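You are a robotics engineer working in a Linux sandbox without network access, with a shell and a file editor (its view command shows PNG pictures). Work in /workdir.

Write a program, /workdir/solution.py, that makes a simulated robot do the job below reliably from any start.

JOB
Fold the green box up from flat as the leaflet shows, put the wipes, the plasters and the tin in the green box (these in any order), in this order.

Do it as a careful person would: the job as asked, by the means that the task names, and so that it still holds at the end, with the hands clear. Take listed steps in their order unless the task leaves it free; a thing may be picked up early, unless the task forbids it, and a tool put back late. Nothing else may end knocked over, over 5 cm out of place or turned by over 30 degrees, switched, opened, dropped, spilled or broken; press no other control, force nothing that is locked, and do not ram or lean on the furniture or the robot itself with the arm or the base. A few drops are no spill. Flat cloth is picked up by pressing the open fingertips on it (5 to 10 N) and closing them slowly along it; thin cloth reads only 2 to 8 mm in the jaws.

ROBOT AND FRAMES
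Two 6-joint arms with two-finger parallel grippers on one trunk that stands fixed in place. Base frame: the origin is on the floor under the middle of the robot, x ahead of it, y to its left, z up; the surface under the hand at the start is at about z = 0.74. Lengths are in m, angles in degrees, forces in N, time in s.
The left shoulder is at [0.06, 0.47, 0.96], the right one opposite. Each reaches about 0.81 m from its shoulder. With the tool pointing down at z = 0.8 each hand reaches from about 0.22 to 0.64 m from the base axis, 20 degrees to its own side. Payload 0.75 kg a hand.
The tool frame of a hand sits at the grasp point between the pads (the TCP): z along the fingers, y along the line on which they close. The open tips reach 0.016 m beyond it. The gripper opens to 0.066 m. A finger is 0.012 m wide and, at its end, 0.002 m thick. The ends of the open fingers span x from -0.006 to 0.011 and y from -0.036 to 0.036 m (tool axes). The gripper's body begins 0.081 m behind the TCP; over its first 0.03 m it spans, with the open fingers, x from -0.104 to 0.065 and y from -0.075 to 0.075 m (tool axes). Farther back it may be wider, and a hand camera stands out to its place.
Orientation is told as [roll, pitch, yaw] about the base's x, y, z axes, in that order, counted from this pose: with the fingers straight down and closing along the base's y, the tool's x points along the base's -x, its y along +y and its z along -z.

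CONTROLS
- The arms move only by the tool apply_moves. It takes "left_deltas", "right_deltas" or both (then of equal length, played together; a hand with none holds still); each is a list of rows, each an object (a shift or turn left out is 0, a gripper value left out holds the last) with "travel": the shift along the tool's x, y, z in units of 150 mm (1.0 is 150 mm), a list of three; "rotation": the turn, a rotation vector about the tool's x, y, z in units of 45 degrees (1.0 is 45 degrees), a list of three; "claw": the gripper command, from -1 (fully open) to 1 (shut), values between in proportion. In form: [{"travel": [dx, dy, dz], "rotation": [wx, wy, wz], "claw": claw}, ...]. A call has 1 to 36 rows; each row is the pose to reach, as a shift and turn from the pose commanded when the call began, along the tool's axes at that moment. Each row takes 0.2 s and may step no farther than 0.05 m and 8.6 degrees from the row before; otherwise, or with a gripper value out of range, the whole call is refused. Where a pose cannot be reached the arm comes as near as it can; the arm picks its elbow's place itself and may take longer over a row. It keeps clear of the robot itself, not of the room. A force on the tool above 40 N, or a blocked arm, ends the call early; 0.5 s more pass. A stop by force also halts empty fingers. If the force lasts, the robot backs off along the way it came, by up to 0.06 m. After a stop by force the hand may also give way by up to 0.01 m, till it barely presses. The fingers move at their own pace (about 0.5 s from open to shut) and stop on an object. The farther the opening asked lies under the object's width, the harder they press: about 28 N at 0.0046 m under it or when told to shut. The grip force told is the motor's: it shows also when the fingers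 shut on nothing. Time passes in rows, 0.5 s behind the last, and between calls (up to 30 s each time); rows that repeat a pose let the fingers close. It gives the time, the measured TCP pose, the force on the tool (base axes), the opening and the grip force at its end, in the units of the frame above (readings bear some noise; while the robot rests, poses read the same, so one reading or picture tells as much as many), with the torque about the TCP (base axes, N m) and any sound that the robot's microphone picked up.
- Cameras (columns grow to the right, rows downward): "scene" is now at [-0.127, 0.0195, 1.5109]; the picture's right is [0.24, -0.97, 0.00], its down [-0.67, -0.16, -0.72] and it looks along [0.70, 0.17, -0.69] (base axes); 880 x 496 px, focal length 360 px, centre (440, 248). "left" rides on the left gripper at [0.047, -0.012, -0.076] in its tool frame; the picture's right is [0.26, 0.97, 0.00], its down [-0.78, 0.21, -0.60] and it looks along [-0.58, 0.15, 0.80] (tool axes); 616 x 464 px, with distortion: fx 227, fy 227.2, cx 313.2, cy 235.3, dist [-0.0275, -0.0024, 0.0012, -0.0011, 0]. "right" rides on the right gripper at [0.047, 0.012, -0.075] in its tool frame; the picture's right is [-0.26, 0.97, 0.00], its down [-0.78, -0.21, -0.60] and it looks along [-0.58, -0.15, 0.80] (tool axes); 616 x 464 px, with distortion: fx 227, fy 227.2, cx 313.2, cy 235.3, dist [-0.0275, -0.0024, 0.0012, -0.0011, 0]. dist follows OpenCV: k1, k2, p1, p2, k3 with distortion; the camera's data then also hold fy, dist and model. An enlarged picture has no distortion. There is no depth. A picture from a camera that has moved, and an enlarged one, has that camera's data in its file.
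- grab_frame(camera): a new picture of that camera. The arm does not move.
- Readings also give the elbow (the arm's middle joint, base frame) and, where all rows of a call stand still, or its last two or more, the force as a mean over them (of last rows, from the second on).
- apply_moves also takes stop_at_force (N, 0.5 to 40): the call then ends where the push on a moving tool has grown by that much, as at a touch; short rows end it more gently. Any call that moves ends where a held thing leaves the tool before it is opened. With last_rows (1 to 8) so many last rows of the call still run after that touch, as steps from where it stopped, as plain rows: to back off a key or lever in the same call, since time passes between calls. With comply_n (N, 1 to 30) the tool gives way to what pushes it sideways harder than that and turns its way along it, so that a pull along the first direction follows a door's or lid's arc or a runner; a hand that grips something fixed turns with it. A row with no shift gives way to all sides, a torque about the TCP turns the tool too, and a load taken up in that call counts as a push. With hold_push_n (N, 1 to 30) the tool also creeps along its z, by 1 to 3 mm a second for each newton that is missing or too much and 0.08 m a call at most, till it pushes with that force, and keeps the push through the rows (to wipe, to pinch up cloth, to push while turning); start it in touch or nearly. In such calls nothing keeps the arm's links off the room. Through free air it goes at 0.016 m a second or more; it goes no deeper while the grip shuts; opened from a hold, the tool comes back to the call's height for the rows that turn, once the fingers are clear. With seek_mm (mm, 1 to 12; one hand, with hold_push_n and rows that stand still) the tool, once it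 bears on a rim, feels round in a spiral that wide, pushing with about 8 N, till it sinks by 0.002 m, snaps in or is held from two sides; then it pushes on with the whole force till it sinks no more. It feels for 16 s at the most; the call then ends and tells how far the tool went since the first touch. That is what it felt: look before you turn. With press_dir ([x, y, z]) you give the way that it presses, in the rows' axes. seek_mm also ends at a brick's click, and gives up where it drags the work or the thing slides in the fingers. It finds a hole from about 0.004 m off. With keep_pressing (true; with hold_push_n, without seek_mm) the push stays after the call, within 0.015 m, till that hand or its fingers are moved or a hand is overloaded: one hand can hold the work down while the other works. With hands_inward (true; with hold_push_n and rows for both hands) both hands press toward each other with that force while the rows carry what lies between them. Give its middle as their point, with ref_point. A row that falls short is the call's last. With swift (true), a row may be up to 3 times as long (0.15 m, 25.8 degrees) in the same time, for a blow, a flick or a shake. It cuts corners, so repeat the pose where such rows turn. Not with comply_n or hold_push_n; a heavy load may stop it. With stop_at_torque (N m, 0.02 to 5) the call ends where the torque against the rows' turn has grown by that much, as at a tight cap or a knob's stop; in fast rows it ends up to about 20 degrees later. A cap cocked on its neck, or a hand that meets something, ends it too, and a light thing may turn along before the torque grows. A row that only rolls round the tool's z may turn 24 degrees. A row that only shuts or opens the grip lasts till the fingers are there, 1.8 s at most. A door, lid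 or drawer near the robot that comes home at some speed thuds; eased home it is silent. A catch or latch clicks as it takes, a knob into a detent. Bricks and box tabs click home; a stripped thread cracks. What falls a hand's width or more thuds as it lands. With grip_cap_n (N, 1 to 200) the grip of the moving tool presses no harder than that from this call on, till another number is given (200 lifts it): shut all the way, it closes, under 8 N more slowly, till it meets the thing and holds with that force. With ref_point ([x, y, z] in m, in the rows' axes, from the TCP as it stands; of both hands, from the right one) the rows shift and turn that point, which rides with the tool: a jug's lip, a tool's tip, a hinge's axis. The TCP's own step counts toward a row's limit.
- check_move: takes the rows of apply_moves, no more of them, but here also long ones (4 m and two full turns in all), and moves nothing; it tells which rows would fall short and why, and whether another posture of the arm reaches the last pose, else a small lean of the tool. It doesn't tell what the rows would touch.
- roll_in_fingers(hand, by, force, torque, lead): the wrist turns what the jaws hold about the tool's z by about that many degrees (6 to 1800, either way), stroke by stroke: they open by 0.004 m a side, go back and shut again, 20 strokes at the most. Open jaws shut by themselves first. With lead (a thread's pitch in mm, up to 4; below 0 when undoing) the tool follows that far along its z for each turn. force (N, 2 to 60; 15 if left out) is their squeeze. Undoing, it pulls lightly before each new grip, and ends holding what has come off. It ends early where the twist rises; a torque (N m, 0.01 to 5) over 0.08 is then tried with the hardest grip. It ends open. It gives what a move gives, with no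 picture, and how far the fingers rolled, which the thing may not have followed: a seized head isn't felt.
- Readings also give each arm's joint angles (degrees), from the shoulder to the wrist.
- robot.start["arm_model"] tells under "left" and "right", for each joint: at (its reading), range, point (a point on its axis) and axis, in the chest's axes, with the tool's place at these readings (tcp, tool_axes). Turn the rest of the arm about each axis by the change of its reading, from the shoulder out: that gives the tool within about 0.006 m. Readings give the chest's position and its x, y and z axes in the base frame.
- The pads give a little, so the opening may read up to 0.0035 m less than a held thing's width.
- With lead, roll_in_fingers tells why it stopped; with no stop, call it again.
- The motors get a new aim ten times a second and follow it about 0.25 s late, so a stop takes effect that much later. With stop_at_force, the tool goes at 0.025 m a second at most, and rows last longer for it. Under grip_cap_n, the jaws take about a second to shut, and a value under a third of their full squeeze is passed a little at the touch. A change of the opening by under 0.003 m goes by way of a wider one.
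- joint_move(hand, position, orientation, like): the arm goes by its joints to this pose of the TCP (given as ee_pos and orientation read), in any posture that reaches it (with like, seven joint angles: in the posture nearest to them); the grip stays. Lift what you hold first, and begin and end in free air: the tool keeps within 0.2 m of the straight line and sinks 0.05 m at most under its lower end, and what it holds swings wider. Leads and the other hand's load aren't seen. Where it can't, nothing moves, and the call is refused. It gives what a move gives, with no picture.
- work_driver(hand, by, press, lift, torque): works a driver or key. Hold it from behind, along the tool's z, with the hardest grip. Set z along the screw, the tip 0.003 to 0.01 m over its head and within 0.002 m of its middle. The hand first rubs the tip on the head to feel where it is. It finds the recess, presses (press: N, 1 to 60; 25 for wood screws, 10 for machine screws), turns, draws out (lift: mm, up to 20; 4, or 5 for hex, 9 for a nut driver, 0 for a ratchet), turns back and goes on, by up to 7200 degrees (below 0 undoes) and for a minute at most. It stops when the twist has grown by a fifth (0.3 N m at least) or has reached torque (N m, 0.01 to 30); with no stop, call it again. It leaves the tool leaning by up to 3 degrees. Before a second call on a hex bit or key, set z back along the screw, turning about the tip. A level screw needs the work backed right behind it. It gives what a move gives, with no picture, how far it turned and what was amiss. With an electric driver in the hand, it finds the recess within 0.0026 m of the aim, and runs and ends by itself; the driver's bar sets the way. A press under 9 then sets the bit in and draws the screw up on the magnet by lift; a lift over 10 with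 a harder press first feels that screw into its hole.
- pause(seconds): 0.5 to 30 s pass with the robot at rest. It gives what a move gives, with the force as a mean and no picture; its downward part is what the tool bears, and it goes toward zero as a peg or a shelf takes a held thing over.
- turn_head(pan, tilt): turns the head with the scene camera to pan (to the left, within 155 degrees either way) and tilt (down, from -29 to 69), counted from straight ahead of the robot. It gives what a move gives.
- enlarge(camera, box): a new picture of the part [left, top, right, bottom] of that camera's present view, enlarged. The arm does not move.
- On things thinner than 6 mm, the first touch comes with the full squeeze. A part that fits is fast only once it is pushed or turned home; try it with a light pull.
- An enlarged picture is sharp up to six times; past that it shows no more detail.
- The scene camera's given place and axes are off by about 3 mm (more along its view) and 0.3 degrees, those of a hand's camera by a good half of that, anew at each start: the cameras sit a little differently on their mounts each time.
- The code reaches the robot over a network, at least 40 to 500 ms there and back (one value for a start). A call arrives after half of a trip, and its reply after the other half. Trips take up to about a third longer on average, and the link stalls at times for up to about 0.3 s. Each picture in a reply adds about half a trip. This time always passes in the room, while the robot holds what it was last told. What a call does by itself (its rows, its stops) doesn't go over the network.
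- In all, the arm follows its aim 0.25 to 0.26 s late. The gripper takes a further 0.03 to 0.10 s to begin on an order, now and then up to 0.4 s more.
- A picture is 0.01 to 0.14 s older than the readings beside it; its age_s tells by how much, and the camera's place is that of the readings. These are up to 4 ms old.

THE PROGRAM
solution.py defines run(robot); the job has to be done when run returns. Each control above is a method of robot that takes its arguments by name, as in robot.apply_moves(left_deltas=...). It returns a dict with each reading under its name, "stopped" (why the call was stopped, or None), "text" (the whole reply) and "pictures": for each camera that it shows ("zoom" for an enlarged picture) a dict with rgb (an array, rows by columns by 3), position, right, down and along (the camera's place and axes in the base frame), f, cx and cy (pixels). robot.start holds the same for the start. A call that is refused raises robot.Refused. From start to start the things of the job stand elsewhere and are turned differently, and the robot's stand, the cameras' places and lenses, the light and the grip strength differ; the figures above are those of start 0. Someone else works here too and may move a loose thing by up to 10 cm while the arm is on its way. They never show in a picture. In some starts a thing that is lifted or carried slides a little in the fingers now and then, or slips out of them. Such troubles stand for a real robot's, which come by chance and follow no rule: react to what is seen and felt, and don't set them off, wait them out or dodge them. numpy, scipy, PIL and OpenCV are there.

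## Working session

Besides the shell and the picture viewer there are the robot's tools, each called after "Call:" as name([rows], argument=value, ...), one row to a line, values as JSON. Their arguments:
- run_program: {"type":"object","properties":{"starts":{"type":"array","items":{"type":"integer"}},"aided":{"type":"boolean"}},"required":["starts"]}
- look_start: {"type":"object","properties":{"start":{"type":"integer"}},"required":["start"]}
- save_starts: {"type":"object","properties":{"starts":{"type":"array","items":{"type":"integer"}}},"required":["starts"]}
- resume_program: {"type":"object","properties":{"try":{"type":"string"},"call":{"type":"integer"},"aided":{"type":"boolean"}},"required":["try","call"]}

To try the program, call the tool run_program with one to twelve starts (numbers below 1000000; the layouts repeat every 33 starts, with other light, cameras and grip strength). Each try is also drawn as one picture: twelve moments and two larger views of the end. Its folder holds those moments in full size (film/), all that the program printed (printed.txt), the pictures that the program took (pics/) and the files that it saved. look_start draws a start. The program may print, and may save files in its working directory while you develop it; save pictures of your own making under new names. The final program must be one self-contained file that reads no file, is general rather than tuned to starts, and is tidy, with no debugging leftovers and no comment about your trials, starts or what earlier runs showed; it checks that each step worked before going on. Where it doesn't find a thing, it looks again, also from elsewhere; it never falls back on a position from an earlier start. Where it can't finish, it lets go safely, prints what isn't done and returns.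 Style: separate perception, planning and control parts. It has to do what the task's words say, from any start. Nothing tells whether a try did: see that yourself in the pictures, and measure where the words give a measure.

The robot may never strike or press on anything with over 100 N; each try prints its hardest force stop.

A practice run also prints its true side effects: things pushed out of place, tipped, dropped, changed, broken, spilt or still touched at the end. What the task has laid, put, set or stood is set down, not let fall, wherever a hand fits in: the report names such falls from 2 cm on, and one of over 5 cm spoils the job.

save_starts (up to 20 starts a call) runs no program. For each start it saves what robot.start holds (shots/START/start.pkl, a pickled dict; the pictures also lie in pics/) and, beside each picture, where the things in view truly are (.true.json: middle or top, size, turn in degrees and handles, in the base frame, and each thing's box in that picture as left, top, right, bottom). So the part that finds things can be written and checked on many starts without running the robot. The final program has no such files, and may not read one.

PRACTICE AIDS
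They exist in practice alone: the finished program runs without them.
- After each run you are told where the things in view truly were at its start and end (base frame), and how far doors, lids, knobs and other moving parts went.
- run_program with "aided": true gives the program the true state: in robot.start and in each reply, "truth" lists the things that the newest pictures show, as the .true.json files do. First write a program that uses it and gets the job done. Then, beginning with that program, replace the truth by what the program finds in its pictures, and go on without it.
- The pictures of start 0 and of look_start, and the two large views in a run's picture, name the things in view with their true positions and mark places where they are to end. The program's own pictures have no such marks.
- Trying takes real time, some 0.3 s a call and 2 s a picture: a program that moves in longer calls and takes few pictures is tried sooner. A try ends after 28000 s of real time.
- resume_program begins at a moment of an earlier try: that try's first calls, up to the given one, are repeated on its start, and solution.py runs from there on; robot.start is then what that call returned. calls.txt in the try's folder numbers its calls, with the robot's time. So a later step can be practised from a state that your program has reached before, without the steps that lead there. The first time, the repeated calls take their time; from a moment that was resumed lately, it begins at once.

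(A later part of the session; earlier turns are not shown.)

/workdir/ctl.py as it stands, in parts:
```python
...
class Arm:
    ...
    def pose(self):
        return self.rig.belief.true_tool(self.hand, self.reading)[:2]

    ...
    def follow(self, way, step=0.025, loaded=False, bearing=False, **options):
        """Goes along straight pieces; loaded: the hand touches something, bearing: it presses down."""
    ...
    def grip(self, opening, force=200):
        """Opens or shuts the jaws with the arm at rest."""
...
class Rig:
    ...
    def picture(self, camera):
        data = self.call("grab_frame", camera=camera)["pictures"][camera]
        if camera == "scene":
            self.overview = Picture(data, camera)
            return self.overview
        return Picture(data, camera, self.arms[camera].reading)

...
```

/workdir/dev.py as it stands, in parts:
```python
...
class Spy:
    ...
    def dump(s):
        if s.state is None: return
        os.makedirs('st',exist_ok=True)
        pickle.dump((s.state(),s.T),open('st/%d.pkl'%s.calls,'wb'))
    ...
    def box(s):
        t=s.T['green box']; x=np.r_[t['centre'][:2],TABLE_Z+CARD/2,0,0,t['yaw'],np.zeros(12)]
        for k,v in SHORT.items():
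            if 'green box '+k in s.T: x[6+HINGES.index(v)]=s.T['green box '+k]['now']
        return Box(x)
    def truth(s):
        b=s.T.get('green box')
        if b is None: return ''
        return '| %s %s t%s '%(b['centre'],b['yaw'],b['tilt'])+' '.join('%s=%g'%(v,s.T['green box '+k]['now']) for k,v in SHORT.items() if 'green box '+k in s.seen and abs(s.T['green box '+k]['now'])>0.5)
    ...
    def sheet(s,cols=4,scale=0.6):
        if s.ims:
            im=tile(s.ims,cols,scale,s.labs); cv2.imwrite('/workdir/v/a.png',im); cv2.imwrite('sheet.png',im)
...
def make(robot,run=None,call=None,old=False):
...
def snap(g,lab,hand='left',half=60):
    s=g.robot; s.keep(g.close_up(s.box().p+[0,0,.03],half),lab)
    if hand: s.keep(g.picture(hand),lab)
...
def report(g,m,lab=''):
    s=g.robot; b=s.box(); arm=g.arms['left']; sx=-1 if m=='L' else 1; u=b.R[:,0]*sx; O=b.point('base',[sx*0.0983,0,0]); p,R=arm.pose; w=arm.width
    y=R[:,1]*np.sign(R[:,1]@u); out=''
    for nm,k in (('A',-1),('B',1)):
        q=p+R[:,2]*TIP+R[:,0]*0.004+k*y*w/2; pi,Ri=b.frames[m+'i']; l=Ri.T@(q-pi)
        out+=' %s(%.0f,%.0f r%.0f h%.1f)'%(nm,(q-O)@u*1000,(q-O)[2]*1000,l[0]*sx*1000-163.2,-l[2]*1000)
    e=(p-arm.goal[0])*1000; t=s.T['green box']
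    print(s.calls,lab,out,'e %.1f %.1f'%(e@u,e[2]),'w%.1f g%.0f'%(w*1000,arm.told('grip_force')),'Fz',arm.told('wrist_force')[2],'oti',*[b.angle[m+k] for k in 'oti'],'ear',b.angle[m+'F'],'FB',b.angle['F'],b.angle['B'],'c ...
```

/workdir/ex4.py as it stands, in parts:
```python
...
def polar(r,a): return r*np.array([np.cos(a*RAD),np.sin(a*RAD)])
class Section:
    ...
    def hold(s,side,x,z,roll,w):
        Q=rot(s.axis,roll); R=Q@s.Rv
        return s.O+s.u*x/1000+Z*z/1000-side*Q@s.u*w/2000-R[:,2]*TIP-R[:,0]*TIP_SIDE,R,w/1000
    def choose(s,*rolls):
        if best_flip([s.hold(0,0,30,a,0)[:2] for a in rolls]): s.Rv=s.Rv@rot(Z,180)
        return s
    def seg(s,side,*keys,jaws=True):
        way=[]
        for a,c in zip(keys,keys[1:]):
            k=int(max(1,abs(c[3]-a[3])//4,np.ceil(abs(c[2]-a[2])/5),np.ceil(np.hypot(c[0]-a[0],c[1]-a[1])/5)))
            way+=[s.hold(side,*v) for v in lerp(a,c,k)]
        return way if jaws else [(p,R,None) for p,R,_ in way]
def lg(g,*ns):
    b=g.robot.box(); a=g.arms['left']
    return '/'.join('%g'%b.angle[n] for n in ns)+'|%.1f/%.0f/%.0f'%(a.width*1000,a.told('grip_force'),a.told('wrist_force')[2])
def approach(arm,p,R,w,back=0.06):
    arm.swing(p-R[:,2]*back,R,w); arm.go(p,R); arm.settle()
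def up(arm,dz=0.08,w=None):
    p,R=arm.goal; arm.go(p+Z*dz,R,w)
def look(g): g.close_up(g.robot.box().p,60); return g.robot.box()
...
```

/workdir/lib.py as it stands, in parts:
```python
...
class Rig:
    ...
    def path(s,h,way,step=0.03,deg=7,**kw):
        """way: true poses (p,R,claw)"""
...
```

View /workdir/start0/pics/000_scene.png

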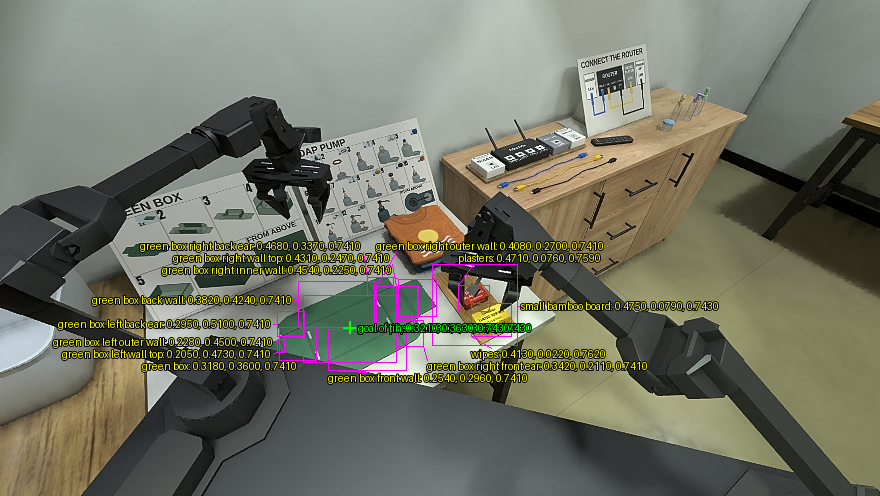

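```bash
cd /workdir && ls runs runs/036_start9 runs/036_start9/pics runs/027_start9 && cat pr.sh && cat runs/036_start9/printed.txt && cat shots/9/pics/*scene*.true.json | head -c 5000
```

```text
runs:
003_start6
004_start6
005_start6
006_start15
006_start9
007_start15
008_start15
009_start9
010_start9
011_start9
012_start9
013_start9
014_start9
015_start9
016_start9
017_start9
018_start9
019_start9
020_start9
021_start9
022_start9
023_start9
024_start9
025_start1
025_start2
025_start3
026_start9
027_start9
028_start9
029_start9
030_start9
031_start9
032_start9
033_start9
034_start9
035_start9
036_start9

runs/027_start9:
calls.txt
film
film.png
pics
printed.txt
sheet.png
solution.py
st

runs/036_start9:
calls.txt
film
film.png
pics
printed.txt
sheet.png
solution.py
st

runs/036_start9/pics:
063_scene.json
063_scene.png
065_zoom.json
065_zoom.png
077_zoom.json
077_zoom.png
087_zoom.json
087_zoom.png
092_zoom.json
092_zoom.png
093_left.json
093_left.png
#!/bin/bash
d=$(ls -d /workdir/runs/* | tail -1); cut -c1-${1:-220} $d/printed.txt | head -${2:-1000}
  !! 54 [('stopped in row 6 (left hand)', 'the held thing left the tool; the commanded pose is now the measured one')]
56 over 56.7|2.1/9/0 141.4/0.6|3.7/10/19 137.1/0.6|18.6/6/14 69/0.6|18.5/0/-0 -> | [0.349, 0.245, 0.741] -70.0 t0 F=0.6 B=68.9 LB=-1.2 RB=-1.2
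64 slide | [0.399, 0.259, 0.741] -75.0 t0 F=0.6 B=68.9 LB=-1.2 RB=-1.2
  !! 68 [('stopped in row 1 (left hand)', 'the force on the tool passed its limit at 40 N (the readings are from after the stop); the commanded pose is now the measured one')]
INT stopped in row 1 (left hand): the force on the tool passed its limit at 40 N (the readings are from 
{"time_s": 0.0, "things": [{"name": "green box", "centre": [0.352, 0.179, 0.741], "size": [0.196, 0.123, 0.003], "yaw": -60.0, "tilt": 0, "foot_top_z": [0.74, 0.743], "box": [304, 285, 400, 362]}, {"name": "wipes", "centre": [0.447, -0.154, 0.762], "size": [0.086, 0.046, 0.03], "yaw": -46.0, "tilt": 0, "foot_top_z": [0.747, 0.777], "box": [467, 261, 503, 297]}, {"name": "green box inside", "top": [0.356, 0.181, 0.743], "size": [0.152, 0.096], "yaw": -60.0}, {"name": "plasters", "centre": [0.501, -0.095, 0.759], "size": [0.07, 0.042, 0.024], "yaw": -42.0, "tilt": 0, "foot_top_z": [0.747, 0.771], "box": [446, 251, 474, 278]}, {"name": "tin", "centre": [0.555, -0.036, 0.761], "size": [0.05, 0.05, 0.028], "yaw": -42.0, "tilt": 0, "foot_top_z": [0.747, 0.775], "box": [428, 240, 446, 259]}, {"name": "green box front wall", "centre": [0.273, 0.134, 0.741], "moves": "turns", "axis": [-0.5, 0.87, 0.0], "pivot": [0.299, 0.148, 0.741], "now": 0.0, "shut_open": [90.0, 0.0], "box": [323, 321, 411, 374]}, {"name": "green box right front ear", "centre": [0.335, 0.028, 0.741], "handles": [[0.35, 0.011, 0.741]], "moves": "turns", "axis": [-0.87, -0.5, 0.0], "pivot": [0.32, 0.051, 0.741], "now": 0.0, "shut_open": [90.0, 0.0], "box": [400, 311, 428, 338]}, {"name": "green box left outer wall", "centre": [0.289, 0.289, 0.741], "moves": "turns", "axis": [0.87, 0.5, 0.0], "pivot": [0.303, 0.264, 0.741], "now": 0.0, "shut_open": [90.0, 0.0], "box":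 [279, 320, 322, 376]}, {"name": "green box left front ear", "centre": [0.214, 0.24, 0.741], "handles": [[0.207, 0.262, 0.741]], "moves": "turns", "axis": [0.87, 0.5, 0.0], "pivot": [0.226, 0.216, 0.741], "now": 0.0, "shut_open": [90.0, 0.0], "box": [299, 362, 329, 376]}, {"name": "green box right inner wall", "centre": [0.447, 0.012, 0.741], "handles": [[0.458, -0.006, 0.741]], "moves": "turns", "axis": [-0.87, -0.5, 0.0], "pivot": [0.433, 0.037, 0.741], "now": 0.0, "shut_open": [90.0, 0.0], "box": [400, 267, 441, 307]}, {"name": "green box back wall", "centre": [0.431, 0.224, 0.741], "moves": "turns", "axis": [0.5, -0.87, 0.0], "pivot": [0.406, 0.209, 0.741], "now": 0.0, "shut_open": [90.0, 0.0], "box": [298, 271, 377, 320]}, {"name": "small bamboo board", "centre": [0.504, -0.091, 0.743], "size": [0.11, 0.25, 0.007], "yaw": -42.0, "tilt": 0, "foot_top_z": [0.74, 0.747], "box": [411, 235, 508, 305]}, {"name": "green box left wall top", "centre": [0.273, 0.317, 0.741], "moves": "turns", "axis": [0.87, 0.5, 0.0], "pivot": [0.275, 0.314, 0.741], "now": 0.0, "shut_open": [90.0, 0.0], "box": [277, 333, 295, 376]}, {"name": "green box right wall top", "centre": [0.431, 0.04, 0.741], "moves": "turns", "axis": [-0.87, -0.5, 0.0], "pivot": [0.43, 0.043, 0.741], "now": 0.0, "shut_open": [90.0, 0.0], "box": [398, 276, 423, 308]}, {"name": "green box right outer wall", "centre": [0.415, 0.068, 0.741], "moves": "turns", "axis": [-0.87, -0.5, 0.0], "pivot": [0.401, 0.093, 0.741], "now": 0.0, "shut_open": [90.0, 0.0], "box": [378, 275, 422, 320]}, {"name": "green box left back ear", "centre": [0.369, 0.329, 0.741], "handles": [[0.355, 0.346, 0.741]], "moves": "turns", "axis": [0.87, 0.5, 0.0], "pivot": [0.384, 0.306, 0.741], "now": 0.0, "shut_open": [90.0, 0.0], "box": [276, 303, 304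, 330]}]}
```

```bash
cd /workdir
cat > ex5.py <<'E'
from ex4 import *
def late(way):
    ws=[None]+[w for _,_,w in way]
    return [(p,R,w) for (p,R,_),w in zip(way+way[-1:],ws)]
def rep(g,S,n,lab):
    s=g.robot; b=s.box(); arm=g.arms['left']; S1=Section(b,n); p,R=arm.pose; w=arm.width; y=R[:,1]*np.sign(R[:,1]@S1.u); out=''
    for nm,k in (('A',-1),('B',1)):
        q=p+R[:,2]*TIP+R[:,0]*0.004+k*y*w/2-S1.O; out+=' %s(%.0f,%.1f)'%(nm,q@S1.u*1000,q[2]*1000)
    e=(p-arm.goal[0])*1000
    print(s.calls,lab,out,'e %.1f %.1f'%(e@S1.u,e[2]),'slid %.0f'%((S1.O-S.O)@S.u*1000),lg(g,n,'F' if n=='B' else 'B'),'tilt',s.T['green box']['tilt'])
def overbend(g,n,top=182,lean=48,r=45):
    arm=g.arms['left']; b=g.robot.box(); a0=b.angle[n]; S=Section(b,n).choose(a0-90,0,lean)
    approach(arm,*S.hold(0,*polar(r,a0),a0-90,30),back=0.05); arm.grip(0,8); rep(g,S,n,'grasp')
    face=lambda a:polar(r,a)+polar(1.4,a-90)
    def run(lab,way,**kw): arm.follow(way,loaded=True,**kw); rep(g,S,n,lab)
    run('arc',[S.hold(0,*polar(r,a),a-90,0) for a in np.linspace(a0,90+lean,16)[1:]])
    run('cock',S.seg(1,(*face(90+lean),lean,2.8),(*face(152),lean-2,6),jaws=False))
    arm.opening=0.004
    run('open',late(S.seg(1,(*face(152),lean-2,6),(*face(155),40,22))))
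    run('land',late(S.seg(1,(*face(155),40,22),(*face(158),25,42))))
    run('flat',S.seg(1,(*face(158),25,42),(*face(top),0,42)),bearing=True)
    run('back',S.seg(1,*[(*face(a),0,42) for a in np.linspace(top,85,7)]))
    up(arm,0.05); print(g.robot.truth())
E
cat > solution.py <<'E'
import os,sys
sys.path.insert(0,"/workdir")
from ex5 import *
def run(robot):
    spy,g=make(robot,'034_start9',45); arm=g.arms['left']
    try:
        up(arm); look(g); overbend(g,'B')
    except Interrupted as e: print('INT',str(e)[:100]); snap(g,'int')
    finally: spy.dump(); spy.sheet(2,1)
E
```

```text
(no output)
```

Call:
resume_program(try="034_start9", call=45, aided=true)

```text
start 9: the program ran to its end; ended at 102 s after 14 calls; force stops 0; side effects: none; picture: runs/037_start9/film.png
truly, at the start (base frame, m): green box middle [0.352, 0.179, 0.741], turned -60.0 degrees; wipes middle [0.447, -0.154, 0.762], turned -46.0 degrees; green box inside top [0.356, 0.181, 0.743], turned -60.0 degrees; plasters middle [0.501, -0.095, 0.759], turned -42.0 degrees; tin middle [0.555, -0.036, 0.761], turned -42.0 degrees; green box front wall middle [0.273, 0.134, 0.741], turned to 0.0 degrees (shut 90.0, open 0.0); green box right front ear middle [0.335, 0.028, 0.741], turned to 0.0 degrees (shut 90.0, open 0.0); green box left outer wall middle [0.289, 0.289, 0.741], turned to 0.0 degrees (shut 90.0, open 0.0); green box left front ear middle [0.214, 0.24, 0.741], turned to 0.0 degrees (shut 90.0, open 0.0); green box right inner wall middle [0.447, 0.012, 0.741], turned to 0.0 degrees (shut 90.0, open 0.0); green box back wall middle [0.431, 0.224, 0.741], turned to 0.0 degrees (shut 90.0, open 0.0); small bamboo board middle [0.504, -0.091, 0.743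], turned -42.0 degrees; green box left wall top middle [0.273, 0.317, 0.741], turned to 0.0 degrees (shut 90.0, open 0.0); green box right wall top middle [0.431, 0.04, 0.741], turned to 0.0 degrees (shut 90.0, open 0.0); green box right outer wall middle [0.415, 0.068, 0.741], turned to 0.0 degrees (shut 90.0, open 0.0); green box left back ear middle [0.369, 0.329, 0.741], turned to 0.0 degrees (shut 90.0, open 0.0)
truly, at the end (base frame, m): green box middle [0.333, 0.233, 0.741], turned -67.0 degrees; wipes middle [0.447, -0.154, 0.762], turned -46.0 degrees; green box inside top [0.337, 0.235, 0.743], turned -67.0 degrees; plasters middle [0.501, -0.095, 0.759], turned -42.0 degrees; tin middle [0.555, -0.036, 0.761], turned -42.0 degrees; green box back wall middle [0.396, 0.26, 0.77], turned to 76.6 degrees (shut 90.0, open 0.0); green box right back ear middle [0.443, 0.147, 0.768], turned to -0.5 degrees (shut 90.0, open 0.0); green box left back ear middle [0.349, 0.372, 0.768], turned to -0.5 degrees (shut 90.0, open 0.0); green box right outer wall middle [0.383, 0.116, 0.742], turned to 0.0 degrees (shut 90.0, open 0.0); green box left outer wall middle [0.284, 0.351, 0.742], turned to 0.0 degrees (shut 90.0, open 0.0); green box right wall top middle [0.395, 0.086, 0.742], turned to -0.0 degrees (shut 90.0, open 0.0); green box front wall middle [0.25, 0.198, 0.742], turned to 0.5 degrees (shut 90.0, open 0.0); green box left wall top middle [0.271, 0.381, 0.742], turned to -0.1 degrees (shut 90.0, open 0.0); green box right inner wall middle [0.407, 0.057, 0.742], turned to -0.0 degrees (shut 90.0, open 0.0); green box right front ear middle [0.298, 0.086, 0.742], turned to 0.1 degrees (shut 90.0, open 0.0); green box left inner wall middle [0.259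, 0.41, 0.742], turned to -0.0 degrees (shut 90.0, open 0.0)
truly, parts that move: green box front wall turns from 90 (shut) to 0 (open) degrees: 0 at the start, 0 to 0.6 on the way, 0.5 at the end; green box right front ear turns from 90 (shut) to 0 (open) degrees: 0 at the start, 0 to 0.2 on the way, 0.1 at the end; green box left outer wall turns from 90 (shut) to 0 (open) degrees: 0 at the start, 0 to 0.1 on the way, 0 at the end; green box left front ear turns from 90 (shut) to 0 (open) degrees: 0 at the start, 0 to 0.2 on the way, 0.2 at the end; green box right inner wall turns from 90 (shut) to 0 (open) degrees: 0 at the start, 0 to 0 on the way, -0 at the end; green box back wall turns from 90 (shut) to 0 (open) degrees: 0 at the start, 0 to 140.4 on the way, 76.6 at the end; green box left wall top turns from 90 (shut) to 0 (open) degrees: 0 at the start, -0.1 to 0 on the way, -0.1 at the end; green box right wall top turns from 90 (shut) to 0 (open) degrees: 0 at the start, 0 to 0 on the way, -0 at the end
52 grasp  A(22,38.5) B(24,37.1) e -1.3 0.1 slid 0 56.7/0.6|2.5/8/0 tilt 0
53 arc  A(-32,30.9) B(-30,33.0) e 0.5 1.8 slid -2 134.7/0.6|2.7/8/4 tilt 0
54 cock  A(-35,27.5) B(-33,29.5) e 5.4 8.1 slid -2 139.4/0.6|2.7/8/14 tilt 0
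55 open  A(-49,13.2) B(-32,28.3) e 6.2 7.4 slid -2 139.5/0.6|23.1/3/6 tilt 0
56 land  A(-69,7.9) B(-30,26.6) e 7.3 7.9 slid -3 140.4/0.6|42.7/3/7 tilt 0
57 flat  A(-39,1.0) B(3,1.1) e 1.7 1.2 slid -46 87.1/0.5|41.5/0/6 tilt 0
58 back  A(9,44.9) B(51,44.8) e -1.6 0.1 slid -47 76.7/0.5|41.8/0/0 tilt 0
| [0.333, 0.233, 0.741] -67.0 t0 B=76.6
```

```bash
cd /workdir
for r in 026 027 028 029; do echo == $r; cut -c1-200 runs/${r}_start9/printed.txt; done; cat runs/029_start9/solution.py
```

```text
== 026
267 at  A(54,76 r27 h-15.6) B(76,55 r27 h14.6) e -1.4 -0.9 w30.2 g0 Fz -3.6 oti 43.9 1.1 1.2 ear 74.2 FB 75.9 74.6 c [0.4, 0.275, 0.741] -124.0 0
268 grasp  A(62,71 r30 h-6.8) B(72,62 r30 h6.3) e 0.4 0.8 w13.1 g0 Fz -2.3 oti 43.9 1.1 1.2 ear 74.2 FB 75.9 74.6 c [0.4, 0.275, 0.741] -124.0 0
269 up  A(-30,81 r32 h-3.3) B(-27,83 r31 h0.7) e 0.3 3.7 w4.0 g10 Fz 8.0 oti 88.7 40.5 11.8 ear 91.1 FB 74.8 74.1 c [0.402, 0.274, 0.741] -124.0 0
270 cock  A(-56,50 r35 h-35.5) B(-28,76 r24 h1.3) e 1.1 1.8 w38.6 g1 Fz 2.5 oti 92.4 48.3 8.6 ear 99.9 FB 75.0 75.0 c [0.403, 0.274, 0.741] -124.0 0
271 held  A(-67,89 r64 h4.8) B(-31,71 r24 h0.9) e 2.5 2.2 w40.3 g0 Fz 3.0 oti 93.6 54.0 11.2 ear 103.8 FB 75.4 75.4 c [0.403, 0.274, 0.741] -124.0 0
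272 closed  A(-37,72 r31 h1.4) B(-35,71 r29 h1.1) e -0.8 1.9 w1.9 g0 Fz 3.6 oti 91.8 59.5 11.0 ear 101.6 FB 75.6 75.6 c [0.402, 0.275, 0.741] -125.0 0
273 open  A(-38,70 r36 h1.3) B(22,70 r-23 h15.3) e -0.9 1.4 w60.4 g0 Fz 2.0 oti 86.9 68.3 11.5 ear 93.1 FB 76.9 76.8 c [0.402, 0.275, 0.741] -125.0 0
274 over  A(-36,70 r35 h0.7) B(5,48 r-10 h-10.4) e 1.3 2.0 w46.7 g0 Fz 3.4 oti 85.5 69.4 11.0 ear 90.4 FB 77.0 77.0 c [0.402, 0.275, 0.741] -125.0 0
  !! 275 [('stopped in row 6 (left hand)', 'the held thing left the tool; the commanded pose is now the measured one')]
INT stopped in row 6 (left hand): the held thing left the tool; the commanded pose is now the measured o
275   A(-32,45 r34 h1.1) B(3,36 r10 h-24.8) e 0.0 0.0 w35.3 g3 Fz 1.6 oti 87.4 51.1 74.7 ear 88.8 FB 77.3 77.3 c [0.402, 0.274, 0.741] -125.0 0
== 027
267 at  A(55,76 r28 h-15.1) B(77,55 r28 h15.1) e -0.8 -0.9 w30.2 g0 Fz -2.0 oti 43.9 1.1 1.2 ear 74.2 FB 75.9 74.6 c [0.4, 0.275, 0.741] -124.0 0
268 grasp  A(65,66 r28 h-1.1) B(67,64 r28 h1.2) e -0.6 -1.1 w2.3 g10 Fz 0.5 oti 43.6 1.1 1.5 ear 74.2 FB 75.9 74.6 c [0.4, 0.275, 0.741] -124.0 0
269 up  A(-30,80 r29 h-2.4) B(-27,83 r28 h0.8) e 2.8 3.0 w3.3 g10 Fz 8.7 oti 92.1 34.0 13.8 ear 97.0 FB 74.8 74.1 c [0.401, 0.271, 0.741] -125.0 0
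270 cock  A(-49,55 r35 h-21.3) B(-31,72 r24 h1.1) e 2.9 2.5 w24.9 g2 Fz 4.2 oti 93.6 50.7 13.7 ear 103.2 FB 74.8 74.6 c [0.403, 0.274, 0.741] -125.0 0
271 held  A(-67,89 r63 h5.1) B(-31,71 r23 h0.9) e 2.5 1.8 w39.9 g0 Fz 3.3 oti 93.8 53.2 12.1 ear 104.4 FB 75.0 75.0 c [0.404, 0.274, 0.741] -125.0 0
272 closed  A(-35,71 r27 h1.4) B(-35,71 r27 h1.4) e -0.0 1.4 w0.0 g1 Fz 3.3 oti 92.9 57.9 11.3 ear 103.5 FB 75.7 75.7 c [0.403, 0.275, 0.741] -125.0 0
273 open  A(-37,69 r35 h1.3) B(22,69 r-23 h13.6) e -1.1 0.3 w59.8 g0 Fz 2.5 oti 86.6 69.0 12.6 ear 92.4 FB 77.5 77.4 c [0.403, 0.275, 0.741] -125.0 0
274 over  A(-37,69 r36 h1.0) B(6,46 r-11 h-12.1) e 0.9 0.6 w48.5 g0 Fz 2.7 oti 85.7 70.5 11.5 ear 90.9 FB 77.5 77.5 c [0.403, 0.275, 0.741] -125.0 0
275 down  A(-32,45 r34 h1.1) B(4,36 r8 h-25.6) e -0.0 3.6 w37.4 g0 Fz 3.3 oti 87.1 55.3 68.7 ear 88.8 FB 77.8 77.8 c [0.403, 0.274, 0.741] -125.0 0
276 down2  A(-25,37 r34 h0.6) B(2,35 r18 h-21.4) e -3.2 5.6 w27.1 g9 Fz 3.0 oti 88.5 47.3 95.6 ear 89.2 FB 78.2 78.2 c [0.402, 0.272, 0.742] -125.0 0
277 mid  A(-23,35 r34 h1.1) B(1,35 r21 h-19.1) e -3.2 6.3 w24.1 g11 Fz 16.0 oti 88.8 45.3 102.7 ear 89.3 FB 78.6 78.6 c [0.4, 0.27, 0.741] -124.0 0
278 shut  A(-21,34 r34 h1.3) B(1,34 r23 h-18.4) e -2.4 4.9 w22.4 g10 Fz 11.7 oti 89.1 45.4 106.9 ear 89.3 FB 79.2 79.2 c [0.4, 0.27, 0.741] -124.0 0
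281 push0.003  A(-17,31 r34 h1.1) B(1,31 r27 h-15.9) e -0.4 5.4 w18.1 g10 Fz 13.0 oti 89.3 49.8 110.7 ear 89.4 FB 80.3 80.3 c [0.4, 0.27, 0.741] -124.0 0
282 push0.006  A(-15,29 r35 h1.6) B(1,29 r31 h-13.4) e 0.7 5.8 w15.4 g10 Fz 13.8 oti 89.5 54.7 112.5 ear 89.5 FB 81.1 81.1 c [0.4, 0.27, 0.741] -124.0 0
283 push0.009  A(-12,26 r36 h1.6) B(1,26 r35 h-11.2) e 2.0 5.9 w12.9 g9 Fz 13.2 oti 89.7 58.6 114.0 ear 89.5 FB 81.6 81.6 c [0.4, 0.27, 0.741] -124.0 0
284 hard  A(-7,24 r37 h0.9) B(1,24 r37 h-7.3) e 3.0 4.2 w8.2 g31 Fz 13.5 oti 90.4 59.9 119.7 ear 90.0 FB 82.1 82.1 c [0.401, 0.271, 0.742] -124.0 0
285 free  A(-29,24 r46 h2.1) B(2,24 r30 h-24.1) e -0.3 -1.1 w30.4 g1 Fz -0.3 oti 88.2 52.1 99.2 ear 89.2 FB 82.2 82.2 c [0.395, 0.267, 0.742] -125.0 0
286 free2  A(-34,28 r52 h-42.0) B(27,28 r-6 h-28.7) e -0.7 -0.8 w60.2 g0 Fz -1.9 oti 61.1 38.5 67.4 ear 83.4 FB 82.1 80.7 c [0.4, 0.276, 0.742] -125.0 0
287 end  A(-33,108 r84 h26.0) B(27,108 r28 h48.4) e -0.0 -0.6 w60.2 g0 Fz -2.4 oti 52.7 38.4 67.0 ear 81.0 FB 81.8 80.4 c [0.4, 0.276, 0.742] -125.0 0
== 028
287 2  A(-7,24 r37 h0.9) B(1,24 r37 h-7.1) e 1.8 1.4 w8.0 g31 Fz 2.8 oti 90.4 59.8 119.7 ear 90.0 FB 82.3 82.3 c [0.4, 0.273, 0.742] -125.0 0
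288 4  A(-7,24 r37 h1.0) B(1,24 r37 h-7.0) e 0.8 3.4 w8.0 g31 Fz 15.0 oti 90.4 60.2 119.4 ear 90.0 FB 82.4 82.3 c [0.4, 0.274, 0.741] -124.0 0
289 6  A(-7,24 r37 h1.0) B(1,24 r37 h-7.0) e 0.8 5.3 w8.0 g31 Fz 21.1 oti 90.4 60.3 119.2 ear 90.0 FB 82.4 82.4 c [0.4, 0.274, 0.742] -124.0 0
290 8  A(-8,24 r37 h1.1) B(0,24 r37 h-6.9) e 0.8 7.3 w8.0 g31 Fz 22.0 oti 90.4 60.5 119.1 ear 90.0 FB 82.4 82.4 c [0.4, 0.274, 0.742] -124.0 0
291 10  A(-8,24 r37 h1.9) B(-0,24 r37 h-6.1) e 0.8 9.1 w8.0 g31 Fz 24.2 oti 90.4 60.7 118.9 ear 90.0 FB 82.5 82.5 c [0.4, 0.273, 0.742] -124.0 0
292 12  A(-7,24 r37 h1.1) B(1,24 r37 h-6.9) e 1.1 11.0 w8.0 g30 Fz 30.7 oti 90.4 61.4 118.3 ear 89.9 FB 82.5 82.5 c [0.401, 0.273, 0.742] -124.0 0
293 14  A(-7,24 r37 h1.0) B(1,24 r37 h-7.0) e 1.1 13.0 w8.0 g31 Fz 30.2 oti 90.4 61.5 118.1 ear 89.9 FB 82.6 82.5 c [0.401, 0.273, 0.742] -124.0 0
296 relax  A(-7,24 r37 h0.8) B(1,24 r37 h-7.2) e 0.2 0.1 w8.0 g31 Fz 13.2 oti 90.3 61.8 117.8 ear 89.9 FB 82.6 82.6 c [0.401, 0.273, 0.742] -124.0 0
297 open  A(-26,24 r44 h1.4) B(4,24 r30 h-25.1) e -0.5 0.3 w30.3 g0 Fz 0.2 oti 88.2 52.8 99.7 ear 89.2 FB 82.6 82.6 c [0.397, 0.267, 0.742] -124.0 0
== 029
286 2  A(-8,24 r38 h2.0) B(0,24 r38 h-6.6) e 5.4 5.8 w8.6 g11 Fz 13.0 oti 90.4 60.6 118.9 ear 90.0 FB 82.3 82.3 c [0.4, 0.27, 0.741] -124.0 0
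287 4  A(-9,23 r38 h2.2) B(0,23 r38 h-6.5) e 5.3 7.1 w8.7 g11 Fz 14.0 oti 90.4 60.9 118.6 ear 90.0 FB 82.4 82.4 c [0.4, 0.27, 0.741] -124.0 0
288 6  A(-8,21 r41 h1.8) B(1,21 r41 h-7.3) e 5.3 6.8 w9.1 g12 Fz 14.1 oti 90.4 61.2 118.4 ear 90.0 FB 82.4 82.4 c [0.401, 0.27, 0.741] -124.0 0
289 8  A(-8,19 r42 h1.7) B(1,19 r42 h-7.3) e 5.4 7.0 w9.0 g12 Fz 15.2 oti 90.4 61.5 118.1 ear 90.0 FB 82.6 82.5 c [0.401, 0.27, 0.741] -124.0 0
290 10  A(-8,17 r44 h1.7) B(1,17 r44 h-7.4) e 5.4 7.2 w9.1 g12 Fz 14.9 oti 90.4 61.7 117.9 ear 89.9 FB 82.6 82.6 c [0.401, 0.27, 0.741] -124.0 0
291 12  A(-8,15 r47 h1.7) B(1,15 r47 h-7.4) e 5.4 6.7 w9.1 g12 Fz 14.7 oti 90.4 61.9 117.7 ear 89.9 FB 82.6 82.6 c [0.401, 0.27, 0.741] -124.0 0
292 14  A(-8,13 r48 h1.8) B(1,13 r48 h-7.2) e 5.4 6.8 w9.0 g11 Fz 15.8 oti 90.3 62.2 117.5 ear 89.9 FB 82.7 82.6 c [0.401, 0.27, 0.741] -124.0 0
293 16  A(-8,11 r50 h1.7) B(1,11 r50 h-7.3) e 5.4 7.1 w9.0 g12 Fz 14.2 oti 90.3 62.4 117.3 ear 89.9 FB 82.7 82.7 c [0.401, 0.27, 0.741] -124.0 0
294 relax  A(-8,11 r50 h1.4) B(1,11 r50 h-7.2) e 0.1 -0.3 w8.6 g11 Fz 7.9 oti 90.3 62.5 117.2 ear 89.9 FB 82.7 82.7 c [0.401, 0.27, 0.741] -124.0 0
295 open  A(-18,11 r52 h1.1) B(2,11 r48 h-18.4) e -0.4 -0.2 w20.0 g2 Fz 0.6 oti 89.4 57.6 109.8 ear 89.5 FB 82.7 82.7 c [0.398, 0.267, 0.742] -124.0 0
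import os,sys
sys.path.insert(0,"/workdir")
from ex3 import *
def run(robot):
    spy,g=make(robot,'027_start9',283); g.picture('left'); arm=g.arms['left']
    try:
        p,R=arm.goal; p=p-spy.box().R[:,0]*0.002
        for dz in (2,4,6,8,10,12,14,16):
            arm.follow([(p-Z*dz/1000,R,0)],loaded=True); report(g,'R',dz)
        p,R=arm.pose; arm.follow([(p,R,0)],loaded=True); report(g,'R','relax')
        arm.grip(0.02); report(g,'R','open'); snap(g,'open')
    except Interrupted as e: print('INT',str(e)[:100]); report(g,'R'); snap(g,'int')
    finally: spy.dump(); spy.sheet(2,1)
```

View /workdir/runs/027_start9/sheet.png

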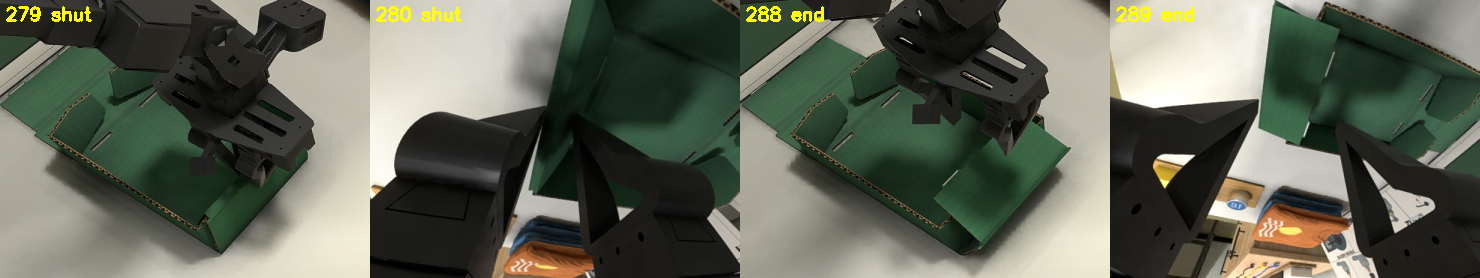

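```bash
cd /workdir && cat runs/019_start9/solution.py | head -40; cut -c1-200 runs/019_start9/printed.txt | head -40; echo; cut -c1-200 runs/017_start9/printed.txt | head -40
```

```text
import os,sys
sys.path.insert(0,"/workdir")
from ex import *
def run(robot):
    g=Rig(robot); g.resume('018_start9',248)
    try:
        n='LF'
        b=truth_box(g); sy=-1; sx=-1; a0=ang(g,n); top=140
        P=lambda a,f=0:grasp_pose(b,n,[sx*(0.095+0.039),sy*(0.112),0],[0,-sy,0],f,**{n:a})
        f=best_flip([P(a) for a in np.linspace(a0,top,5)])
        approach(g,*P(a0,f),claw=claw_for(0.024),back=0.05)
        for hold in (0,0,0,10,30):
            a0=ang(g,n)
            g.go(H,*P(a0,f),claw=1,grip_cap_n=200,quiet=True)
            g.path(H,[(*P(x,f),None) for x in np.linspace(a0,top,10)[1:]],quiet=True); L=[lg(g,n)]
            if hold: g.call('pause',seconds=hold); L.append(lg(g,n))
            g.path(H,[(*P(x,f),None) for x in np.linspace(top,a0+25,6)[1:]],quiet=True); L.append(lg(g,n))
            g.go(H,*P(a0+10,f),claw=claw_for(0.045),quiet=True); g.go(H,*P(a0+5,f),quiet=True)
            print(hold,L,g.truth())
    finally: g.dump(); g.sheet(4,0.6)
0 ['137.8|2.1/31/2', '100.9|2.1/31/0'] | [0.371, 0.261, 0.741] -126.0 t0 F=75.6 B=75.5 LF=77.8 RF=74.2 LB=74.4 RB=75 Ro=44.9
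0 ['136.8|1.9/31/5', '102|1.8/31/2'] | [0.372, 0.261, 0.741] -125.0 t0 F=76 B=75.5 LF=77.9 RF=74.2 LB=74.4 RB=75 Ro=44.6
0 ['137.5|2.2/31/2', '102.2|2.0/31/0'] | [0.372, 0.261, 0.741] -125.0 t0 F=76 B=75.5 LF=77.9 RF=74.2 LB=74.4 RB=75 Ro=44.4
10 ['137.7|2.1/31/4', '138.5|2.0/31/2', '103.1|2.1/31/1'] | [0.373, 0.262, 0.742] -124.0 t0 F=76.3 B=75.5 LF=78.8 RF=74.1 LB=74.3 RB=74.9 Ro=43.8
30 ['138.6|1.8/31/5', '139.1|1.9/31/0', '104.9|1.9/31/2'] | [0.374, 0.263, 0.741] -123.0 t0 F=75.9 B=75.5 LF=79.6 RF=74.1 LB=74.3 RB=74.9 Ro=43.6

   snap start | [0.386, 0.22, 0.741] -55.0 t0 F=57.2 B=70.6 LF=-1.1 RF=-1.1 LB=-1.4 Ro=0.6
   snap over | [0.387, 0.222, 0.741] -55.0 t0 F=142.8 B=70.4 LF=-12.6 RF=-12.6 LB=-1.4
over 56.7|2.4/14/3 88.3|2.4/12/3 t0 126.6|2.6/11/4 t0 135.4|3.1/14/11 t0 142.2|4.4/13/18 t0 91.8|2.3/11/8 -> | [0.387, 0.221, 0.741] -55.0 t0 F=81.8 B=70.4 LF=-1.2 RF=-1.2 LB=-1.4
   snap over | [0.386, 0.218, 0.741] -55.0 t0 F=81.6 B=140.9 LF=-1.2 RF=-1.2 LB=-8.5 RB=-8.5
over 70.2|2.1/10/4 88|2.5/11/8 t0 125.3|2.6/11/2 t0 132.8|2.9/11/9 t0 140.4|4.0/13/15 t0 91.3|2.5/11/2 -> | [0.383, 0.223, 0.741] -55.0 t0 F=81.5 B=80.4 LF=-1.2 RF=-1.2 LB=-1.3 RB=-1.2
== saved walls at call 155
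ear -0.9/81.3|1.9/31/6 144.4/88.9|2.8/32/8 y-44 82/83.4|1.8/31/3 -> | [0.359, 0.223, 0.742] -45.0 t0 F=80.8 B=80.2 LF=-1.1 RF=74.9 LB=-1.2 RB=-1.2
   snap RF | [0.359, 0.223, 0.742] -45.0 t0 F=80.8 B=80.2 LF=-1.1 RF=74.9 LB=-1.2 RB=-1.2
ear -1.7/80|1.6/31/4 145/83.5|1.9/31/8 y-54 82.7/80.8|2.1/31/1 -> | [0.36, 0.241, 0.741] -54.0 t0 F=80.8 B=80.5 LF=-1.1 RF=74.7 LB=-1.2 RB=75.7
   snap RB | [0.36, 0.241, 0.741] -54.0 t0 F=80.8 B=80.5 LF=-1.1 RF=74.7 LB=-1.2 RB=75.7
181 t 290.1 l tip [-126.   -71.4   47.4] err [-0.9 -5.2 12.1] [-1.2 -0.3 -0.1] F [0.0, 0.3, 0.7] w 0.0241 0.0  [('left hand out of reach, approached as far as the arm can', "row 2 (row 2: the arm woul
Traceback (most recent call last):
  File "solution.py", line 12, in run
    ear(g,n); g.snap(H,n)
    ~~~^^^^^
  File "/workdir/ex.py", line 91, in ear
    approach(g,*P(a0,f),claw=claw_for(0.024),back=0.05)
    ~~~~~~~~^^^^^^^^^^^^^^^^^^^^^^^^^^^^^^^^^^^^^^^^^^^
  File "/workdir/ex.py", line 10, in approach
    g.free(H,p-R[:,2]*back,R,claw=claw,quiet=True); g.go(H,p,R,quiet=True); g.settle(H,p,R,quiet=True)
                                                    ~~~~^^^^^^^^^^^^^^^^^^
  File "/workdir/lib.py", line 51, in go
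    def go(s,h,p,R,claw=None,**kw): return s.path(h,[(p,R,claw)],**kw)
                                           ~~~~~~^^^^^^^^^^^^^^^^^^^^^
  File "/workdir/lib.py", line 50, in path
    return s.send(h,P,**kw)
           ~~~~~~^^^^^^^^^^
  File "/workdir/lib.py", line 38, in send
    assert not any('reach' in k for k in s.o)
           ^^^^^^^^^^^^^^^^^^^^^^^^^^^^^^^^^^
AssertionError
```

```bash
cd /workdir && ls pics v | head -50
```

```text
pics:

v:
a.png
b.png
```

```bash
cd /workdir && cat > solution.py <<'E'
import os,sys
sys.path.insert(0,"/workdir")
from ex5 import *
def run(robot):
    spy,g=make(robot,'027_start9',273); g.picture('left'); arm=g.arms['left']
    S=Section(spy.box(),'R')
    if S.Rv[:,1]@arm.pose[1][:,1]<0: S.Rv=S.Rv@rot(Z,180)
    def run(lab,way,**kw): arm.follow(way,loaded=True,**kw); report(g,'R',lab)
    try:
        run('close',late(S.seg(-1,(-38,69,0,60),(-38,69,0,32))))
        for z in (66,63,60,57,54,51):
            run(z,[S.hold(-1,-38,z,0,32)],bearing=True)
        snap(g,'press')
        run('in',S.seg(-1,(-38,51,0,32),(-34,52,0,32)),bearing=True)
        run('out',S.seg(-1,(-34,52,0,32),(-38,52,0,32)),bearing=True)
        run('lift',S.seg(-1,(-38,52,0,32),(-38,60,10,32)))
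        run('lift',S.seg(-1,(-38,60,10,32),(-38,69,0,32)))
    except Interrupted as e: print('INT',str(e)[:100]); report(g,'R'); snap(g,'int')
    finally: spy.dump(); spy.sheet(2,1)
E
```

```text
(no output)
```

Call:
resume_program(try="027_start9", call=273, aided=true)

```text
start 9: the program ran to its end; ended at 460 s after 15 calls; force stops 0; side effects: gift right inner is still touched; picture: runs/038_start9/film.png
truly, at the start (base frame, m): green box middle [0.352, 0.179, 0.741], turned -60.0 degrees; wipes middle [0.447, -0.154, 0.762], turned -46.0 degrees; green box inside top [0.356, 0.181, 0.743], turned -60.0 degrees; plasters middle [0.501, -0.095, 0.759], turned -42.0 degrees; tin middle [0.555, -0.036, 0.761], turned -42.0 degrees; green box front wall middle [0.273, 0.134, 0.741], turned to 0.0 degrees (shut 90.0, open 0.0); green box right front ear middle [0.335, 0.028, 0.741], turned to 0.0 degrees (shut 90.0, open 0.0); green box left outer wall middle [0.289, 0.289, 0.741], turned to 0.0 degrees (shut 90.0, open 0.0); green box left front ear middle [0.214, 0.24, 0.741], turned to 0.0 degrees (shut 90.0, open 0.0); green box right inner wall middle [0.447, 0.012, 0.741], turned to 0.0 degrees (shut 90.0, open 0.0); green box back wall middle [0.431, 0.224, 0.741], turned to 0.0 degrees (shut 90.0, open 0.0); small bamboo board middle [0.504, -0.091, 0.743], turned -42.0 degrees; green box left wall top middle [0.273, 0.317, 0.741], turned to 0.0 degrees (shut 90.0, open 0.0); green box right wall top middle [0.431, 0.04, 0.741], turned to 0.0 degrees (shut 90.0, open 0.0); green box right outer wall middle [0.415, 0.068, 0.741], turned to 0.0 degrees (shut 90.0, open 0.0); green box left back ear middle [0.369, 0.329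, 0.741], turned to 0.0 degrees (shut 90.0, open 0.0)
truly, at the end (base frame, m): green box middle [0.404, 0.275, 0.741], turned -126.0 degrees; wipes middle [0.447, -0.154, 0.762], turned -46.0 degrees; green box inside top [0.407, 0.272, 0.743], turned -126.0 degrees; plasters middle [0.501, -0.095, 0.759], turned -42.0 degrees; tin middle [0.555, -0.036, 0.761], turned -42.0 degrees; green box right inner wall middle [0.363, 0.218, 0.808], turned to 21.0 degrees (shut 90.0, open 0.0); green box right wall top middle [0.345, 0.193, 0.801], turned to 63.4 degrees (shut 90.0, open 0.0); green box right outer wall middle [0.345, 0.192, 0.771], turned to 84.9 degrees (shut 90.0, open 0.0); green box right back ear middle [0.381, 0.173, 0.774], turned to 88.2 degrees (shut 90.0, open 0.0); green box right front ear middle [0.315, 0.22, 0.774], turned to 88.2 degrees (shut 90.0, open 0.0); green box back wall middle [0.459, 0.235, 0.77], turned to 78.4 degrees (shut 90.0, open 0.0); green box front wall middle [0.349, 0.314, 0.77], turned to 78.4 degrees (shut 90.0, open 0.0); green box left back ear middle [0.497, 0.334, 0.774], turned to 74.2 degrees (shut 90.0, open 0.0); green box left front ear middle [0.429, 0.38, 0.774], turned to 77.2 degrees (shut 90.0, open 0.0); green box left outer wall middle [0.478, 0.378, 0.742], turned to 0.1 degrees (shut 90.0, open 0.0); green box left wall top middle [0.497, 0.405, 0.742], turned to -0.0 degrees (shut 90.0, open 0.0)
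truly, parts that move: green box front wall turns from 90 (shut) to 0 (open) degrees: 0 at the start, 0 to 78.4 on the way, 78.4 at the end; green box right front ear turns from 90 (shut) to 0 (open) degrees: 0 at the start, 0 to 104.4 on the way, 88.2 at the end; green box left outer wall turns from 90 (shut) to 0 (open) degrees: 0 at the start, 0 to 0.1 on the way, 0.1 at the end; green box left front ear turns from 90 (shut) to 0 (open) degrees: 0 at the start, 0 to 77.4 on the way, 77.2 at the end; green box right inner wall turns from 90 (shut) to 0 (open) degrees: 0 at the start, 0 to 26.3 on the way, 21 at the end; green box back wall turns from 90 (shut) to 0 (open) degrees: 0 at the start, 0 to 78.4 on the way, 78.4 at the end; green box left wall top turns from 90 (shut) to 0 (open) degrees: 0 at the start, 0 to 0.1 on the way, -0 at the end; green box right wall top turns from 90 (shut) to 0 (open) degrees: 0 at the start, 0 to 70.1 on the way, 63.4 at the end
276 close  A(-38,70 r36 h1.3) B(-6,70 r5 h8.5) e 0.9 1.1 w32.0 g0 Fz -0.3 oti 86.9 69.8 10.2 ear 93.2 FB 77.6 77.6 c [0.403, 0.274, 0.741] -125.0 0
277 66  A(-38,68 r36 h1.4) B(-6,68 r4 h6.9) e 0.4 2.1 w32.1 g0 Fz 3.7 oti 86.7 70.0 13.5 ear 92.7 FB 77.6 77.6 c [0.404, 0.274, 0.741] -125.0 0
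278 63  A(-38,64 r36 h1.0) B(-6,64 r4 h3.4) e -0.0 1.4 w32.1 g1 Fz 4.1 oti 86.7 68.6 20.5 ear 92.4 FB 77.7 77.7 c [0.404, 0.274, 0.741] -125.0 0
279 60  A(-39,62 r36 h0.8) B(-6,62 r3 h0.8) e -0.2 1.7 w32.4 g0 Fz 6.0 oti 86.7 67.7 25.6 ear 92.3 FB 77.7 77.7 c [0.404, 0.274, 0.741] -125.0 0
280 57  A(-39,62 r36 h0.8) B(-6,62 r3 h0.7) e -0.2 4.5 w32.4 g0 Fz 13.3 oti 86.6 67.9 25.7 ear 92.2 FB 77.8 77.8 c [0.404, 0.274, 0.741] -125.0 0
281 54  A(-39,61 r36 h0.6) B(-6,61 r4 h0.5) e -0.2 7.3 w32.4 g0 Fz 20.8 oti 86.5 68.2 25.6 ear 92.0 FB 77.8 77.8 c [0.404, 0.274, 0.741] -125.0 0
282 51  A(-38,61 r36 h0.8) B(-6,61 r4 h0.6) e 0.2 10.4 w32.4 g0 Fz 26.9 oti 86.3 68.6 25.6 ear 91.5 FB 77.9 77.9 c [0.405, 0.273, 0.741] -125.0 0
285 in  A(-37,61 r36 h0.9) B(-4,61 r4 h0.7) e -1.9 9.4 w32.4 g0 Fz 24.5 oti 84.4 69.8 26.3 ear 88.1 FB 78.2 78.2 c [0.405, 0.273, 0.741] -125.0 0
286 out  A(-37,61 r36 h0.9) B(-4,61 r4 h0.7) e 2.2 9.4 w32.4 g0 Fz 22.3 oti 84.3 70.1 26.1 ear 88.0 FB 78.3 78.3 c [0.405, 0.273, 0.741] -125.0 0
287 lift  A(-38,62 r36 h1.5) B(-7,67 r5 h6.6) e 0.2 1.8 w32.1 g0 Fz -0.4 oti 85.8 68.8 26.1 ear 89.9 FB 78.4 78.4 c [0.404, 0.274, 0.741] -125.0 0
288 lift  A(-36,70 r37 h1.5) B(-4,70 r5 h7.6) e 1.4 0.7 w32.1 g0 Fz -1.6 oti 84.4 63.8 21.1 ear 88.1 FB 78.4 78.4 c [0.404, 0.275, 0.741] -126.0 0
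```

```bash
cd /workdir
head -12 runs/027_start9/solution.py
cat >> ex5.py <<'E'
def erect(g,n,top=91):
    arm=g.arms['left']; b=g.robot.box(); a0=b.angle[n]; S=Section(b,n).choose(0)
    approach(arm,*S.hold(0,*polar(45,a0),a0-90,30),back=0.05); arm.grip(0,8)
    arm.follow([S.hold(0,*polar(45,a),a-90,0) for a in np.linspace(a0,top,5)[1:]],loaded=True); L=lg(g,n)
    arm.follow([S.hold(0,*polar(45,a),a-90,0) for a in np.linspace(top,84,3)[1:]],loaded=True)
    arm.grip(0.03); up(arm,0.06); print(g.robot.calls,'erect',L,g.robot.truth())
def tuck5(g,m,lean=42,r=29,cap=8):
    arm=g.arms['left']; b=g.robot.box(); a0=sum(b.angle[m+k] for k in 'oti'); S=Section(b,m).choose(a0-90,0,lean)
    def tip(psi):
        o=min(90,b.angle[m+'o']+(psi-a0)*0.55); t=min(48,(psi-o)*0.55)
        return polar(58,o)+polar(6.9,o+t)+polar(r,psi)
    def run(lab,way,**kw): arm.follow(way,loaded=True,**kw); report(g,m,lab)
    approach(arm,*S.hold(0,*tip(a0),a0-90,30)); arm.grip(0,cap); report(g,m,'grasp')
    run('up',[S.hold(0,*tip(a),min(a-90,lean),0) for a in np.linspace(a0,150,20)[1:]])
    x,z=tip(150); arm.opening=0.004
    run('cock',S.seg(1,(x+1,z+1,lean,7.5),(-35,69,lean,24)))
    run('closed',S.seg(1,(-35,69,lean,24),(-35,69,15,40),(-35,69,-27,40),(-35,69,-27,3)))
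    run('open',S.seg(-1,(-38,69,-27,3),(-38,69,0,3),(-38,69,0,60)))
    finish(g,m,S)
def finish(g,m,S):
    arm=g.arms['left']
    def run(lab,way,**kw): arm.follow(way,loaded=True,**kw); report(g,m,lab)
    run('over',S.seg(-1,(-38,69,0,60),(-38,69,-26,60),(-38,68,-28,46)))
    keys=[(-38,68,-28,46)]
    for psi,roll in ((180,-26),(200,-20),(220,-14),(240,-8),(255,-3)):
        x,z=np.array([-8,62])+polar(32,psi); keys.append((x,z,roll,(2.5-x)/np.cos(roll*RAD)))
    for k in range(5): run('down',S.seg(-1,*keys[k:k+2]),grip_cap_n=30)
    run('mid',[S.hold(0,-3.5,22,0,12)]); arm.grip(0,30); report(g,m,'shut')
    for k in range(4):
        arm.grip(0.02); report(g,m,'o'); arm.grip(0); report(g,m,'shut')
    run('free',[S.hold(0,-3.5,22,0,30)])
E
cat > solution.py <<'E'
import os,sys
sys.path.insert(0,"/workdir")
from ex5 import *
def run(robot):
    spy,g=make(robot,'020_start9',260,old=True); arm=g.arms['left']
    try:
        look(g); erect(g,'F'); look(g); erect(g,'B'); look(g); tuck5(g,'R')
    except Interrupted as e: print('INT',str(e)[:100]); report(g,'R'); snap(g,'int')
    finally: spy.dump(); spy.sheet(2,1)
E
```

```text
import os,sys
sys.path.insert(0,"/workdir")
from ex3 import *
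def run(robot):
    spy,g=make(robot,'020_start9',260,old=True); g.picture('left')
    try: tuck4(g,'R',snaps=('shut','end'))
    except Interrupted as e: print('INT',str(e)[:100]); report(g,'R'); snap(g,'int')
    finally: spy.dump(); spy.sheet()
```

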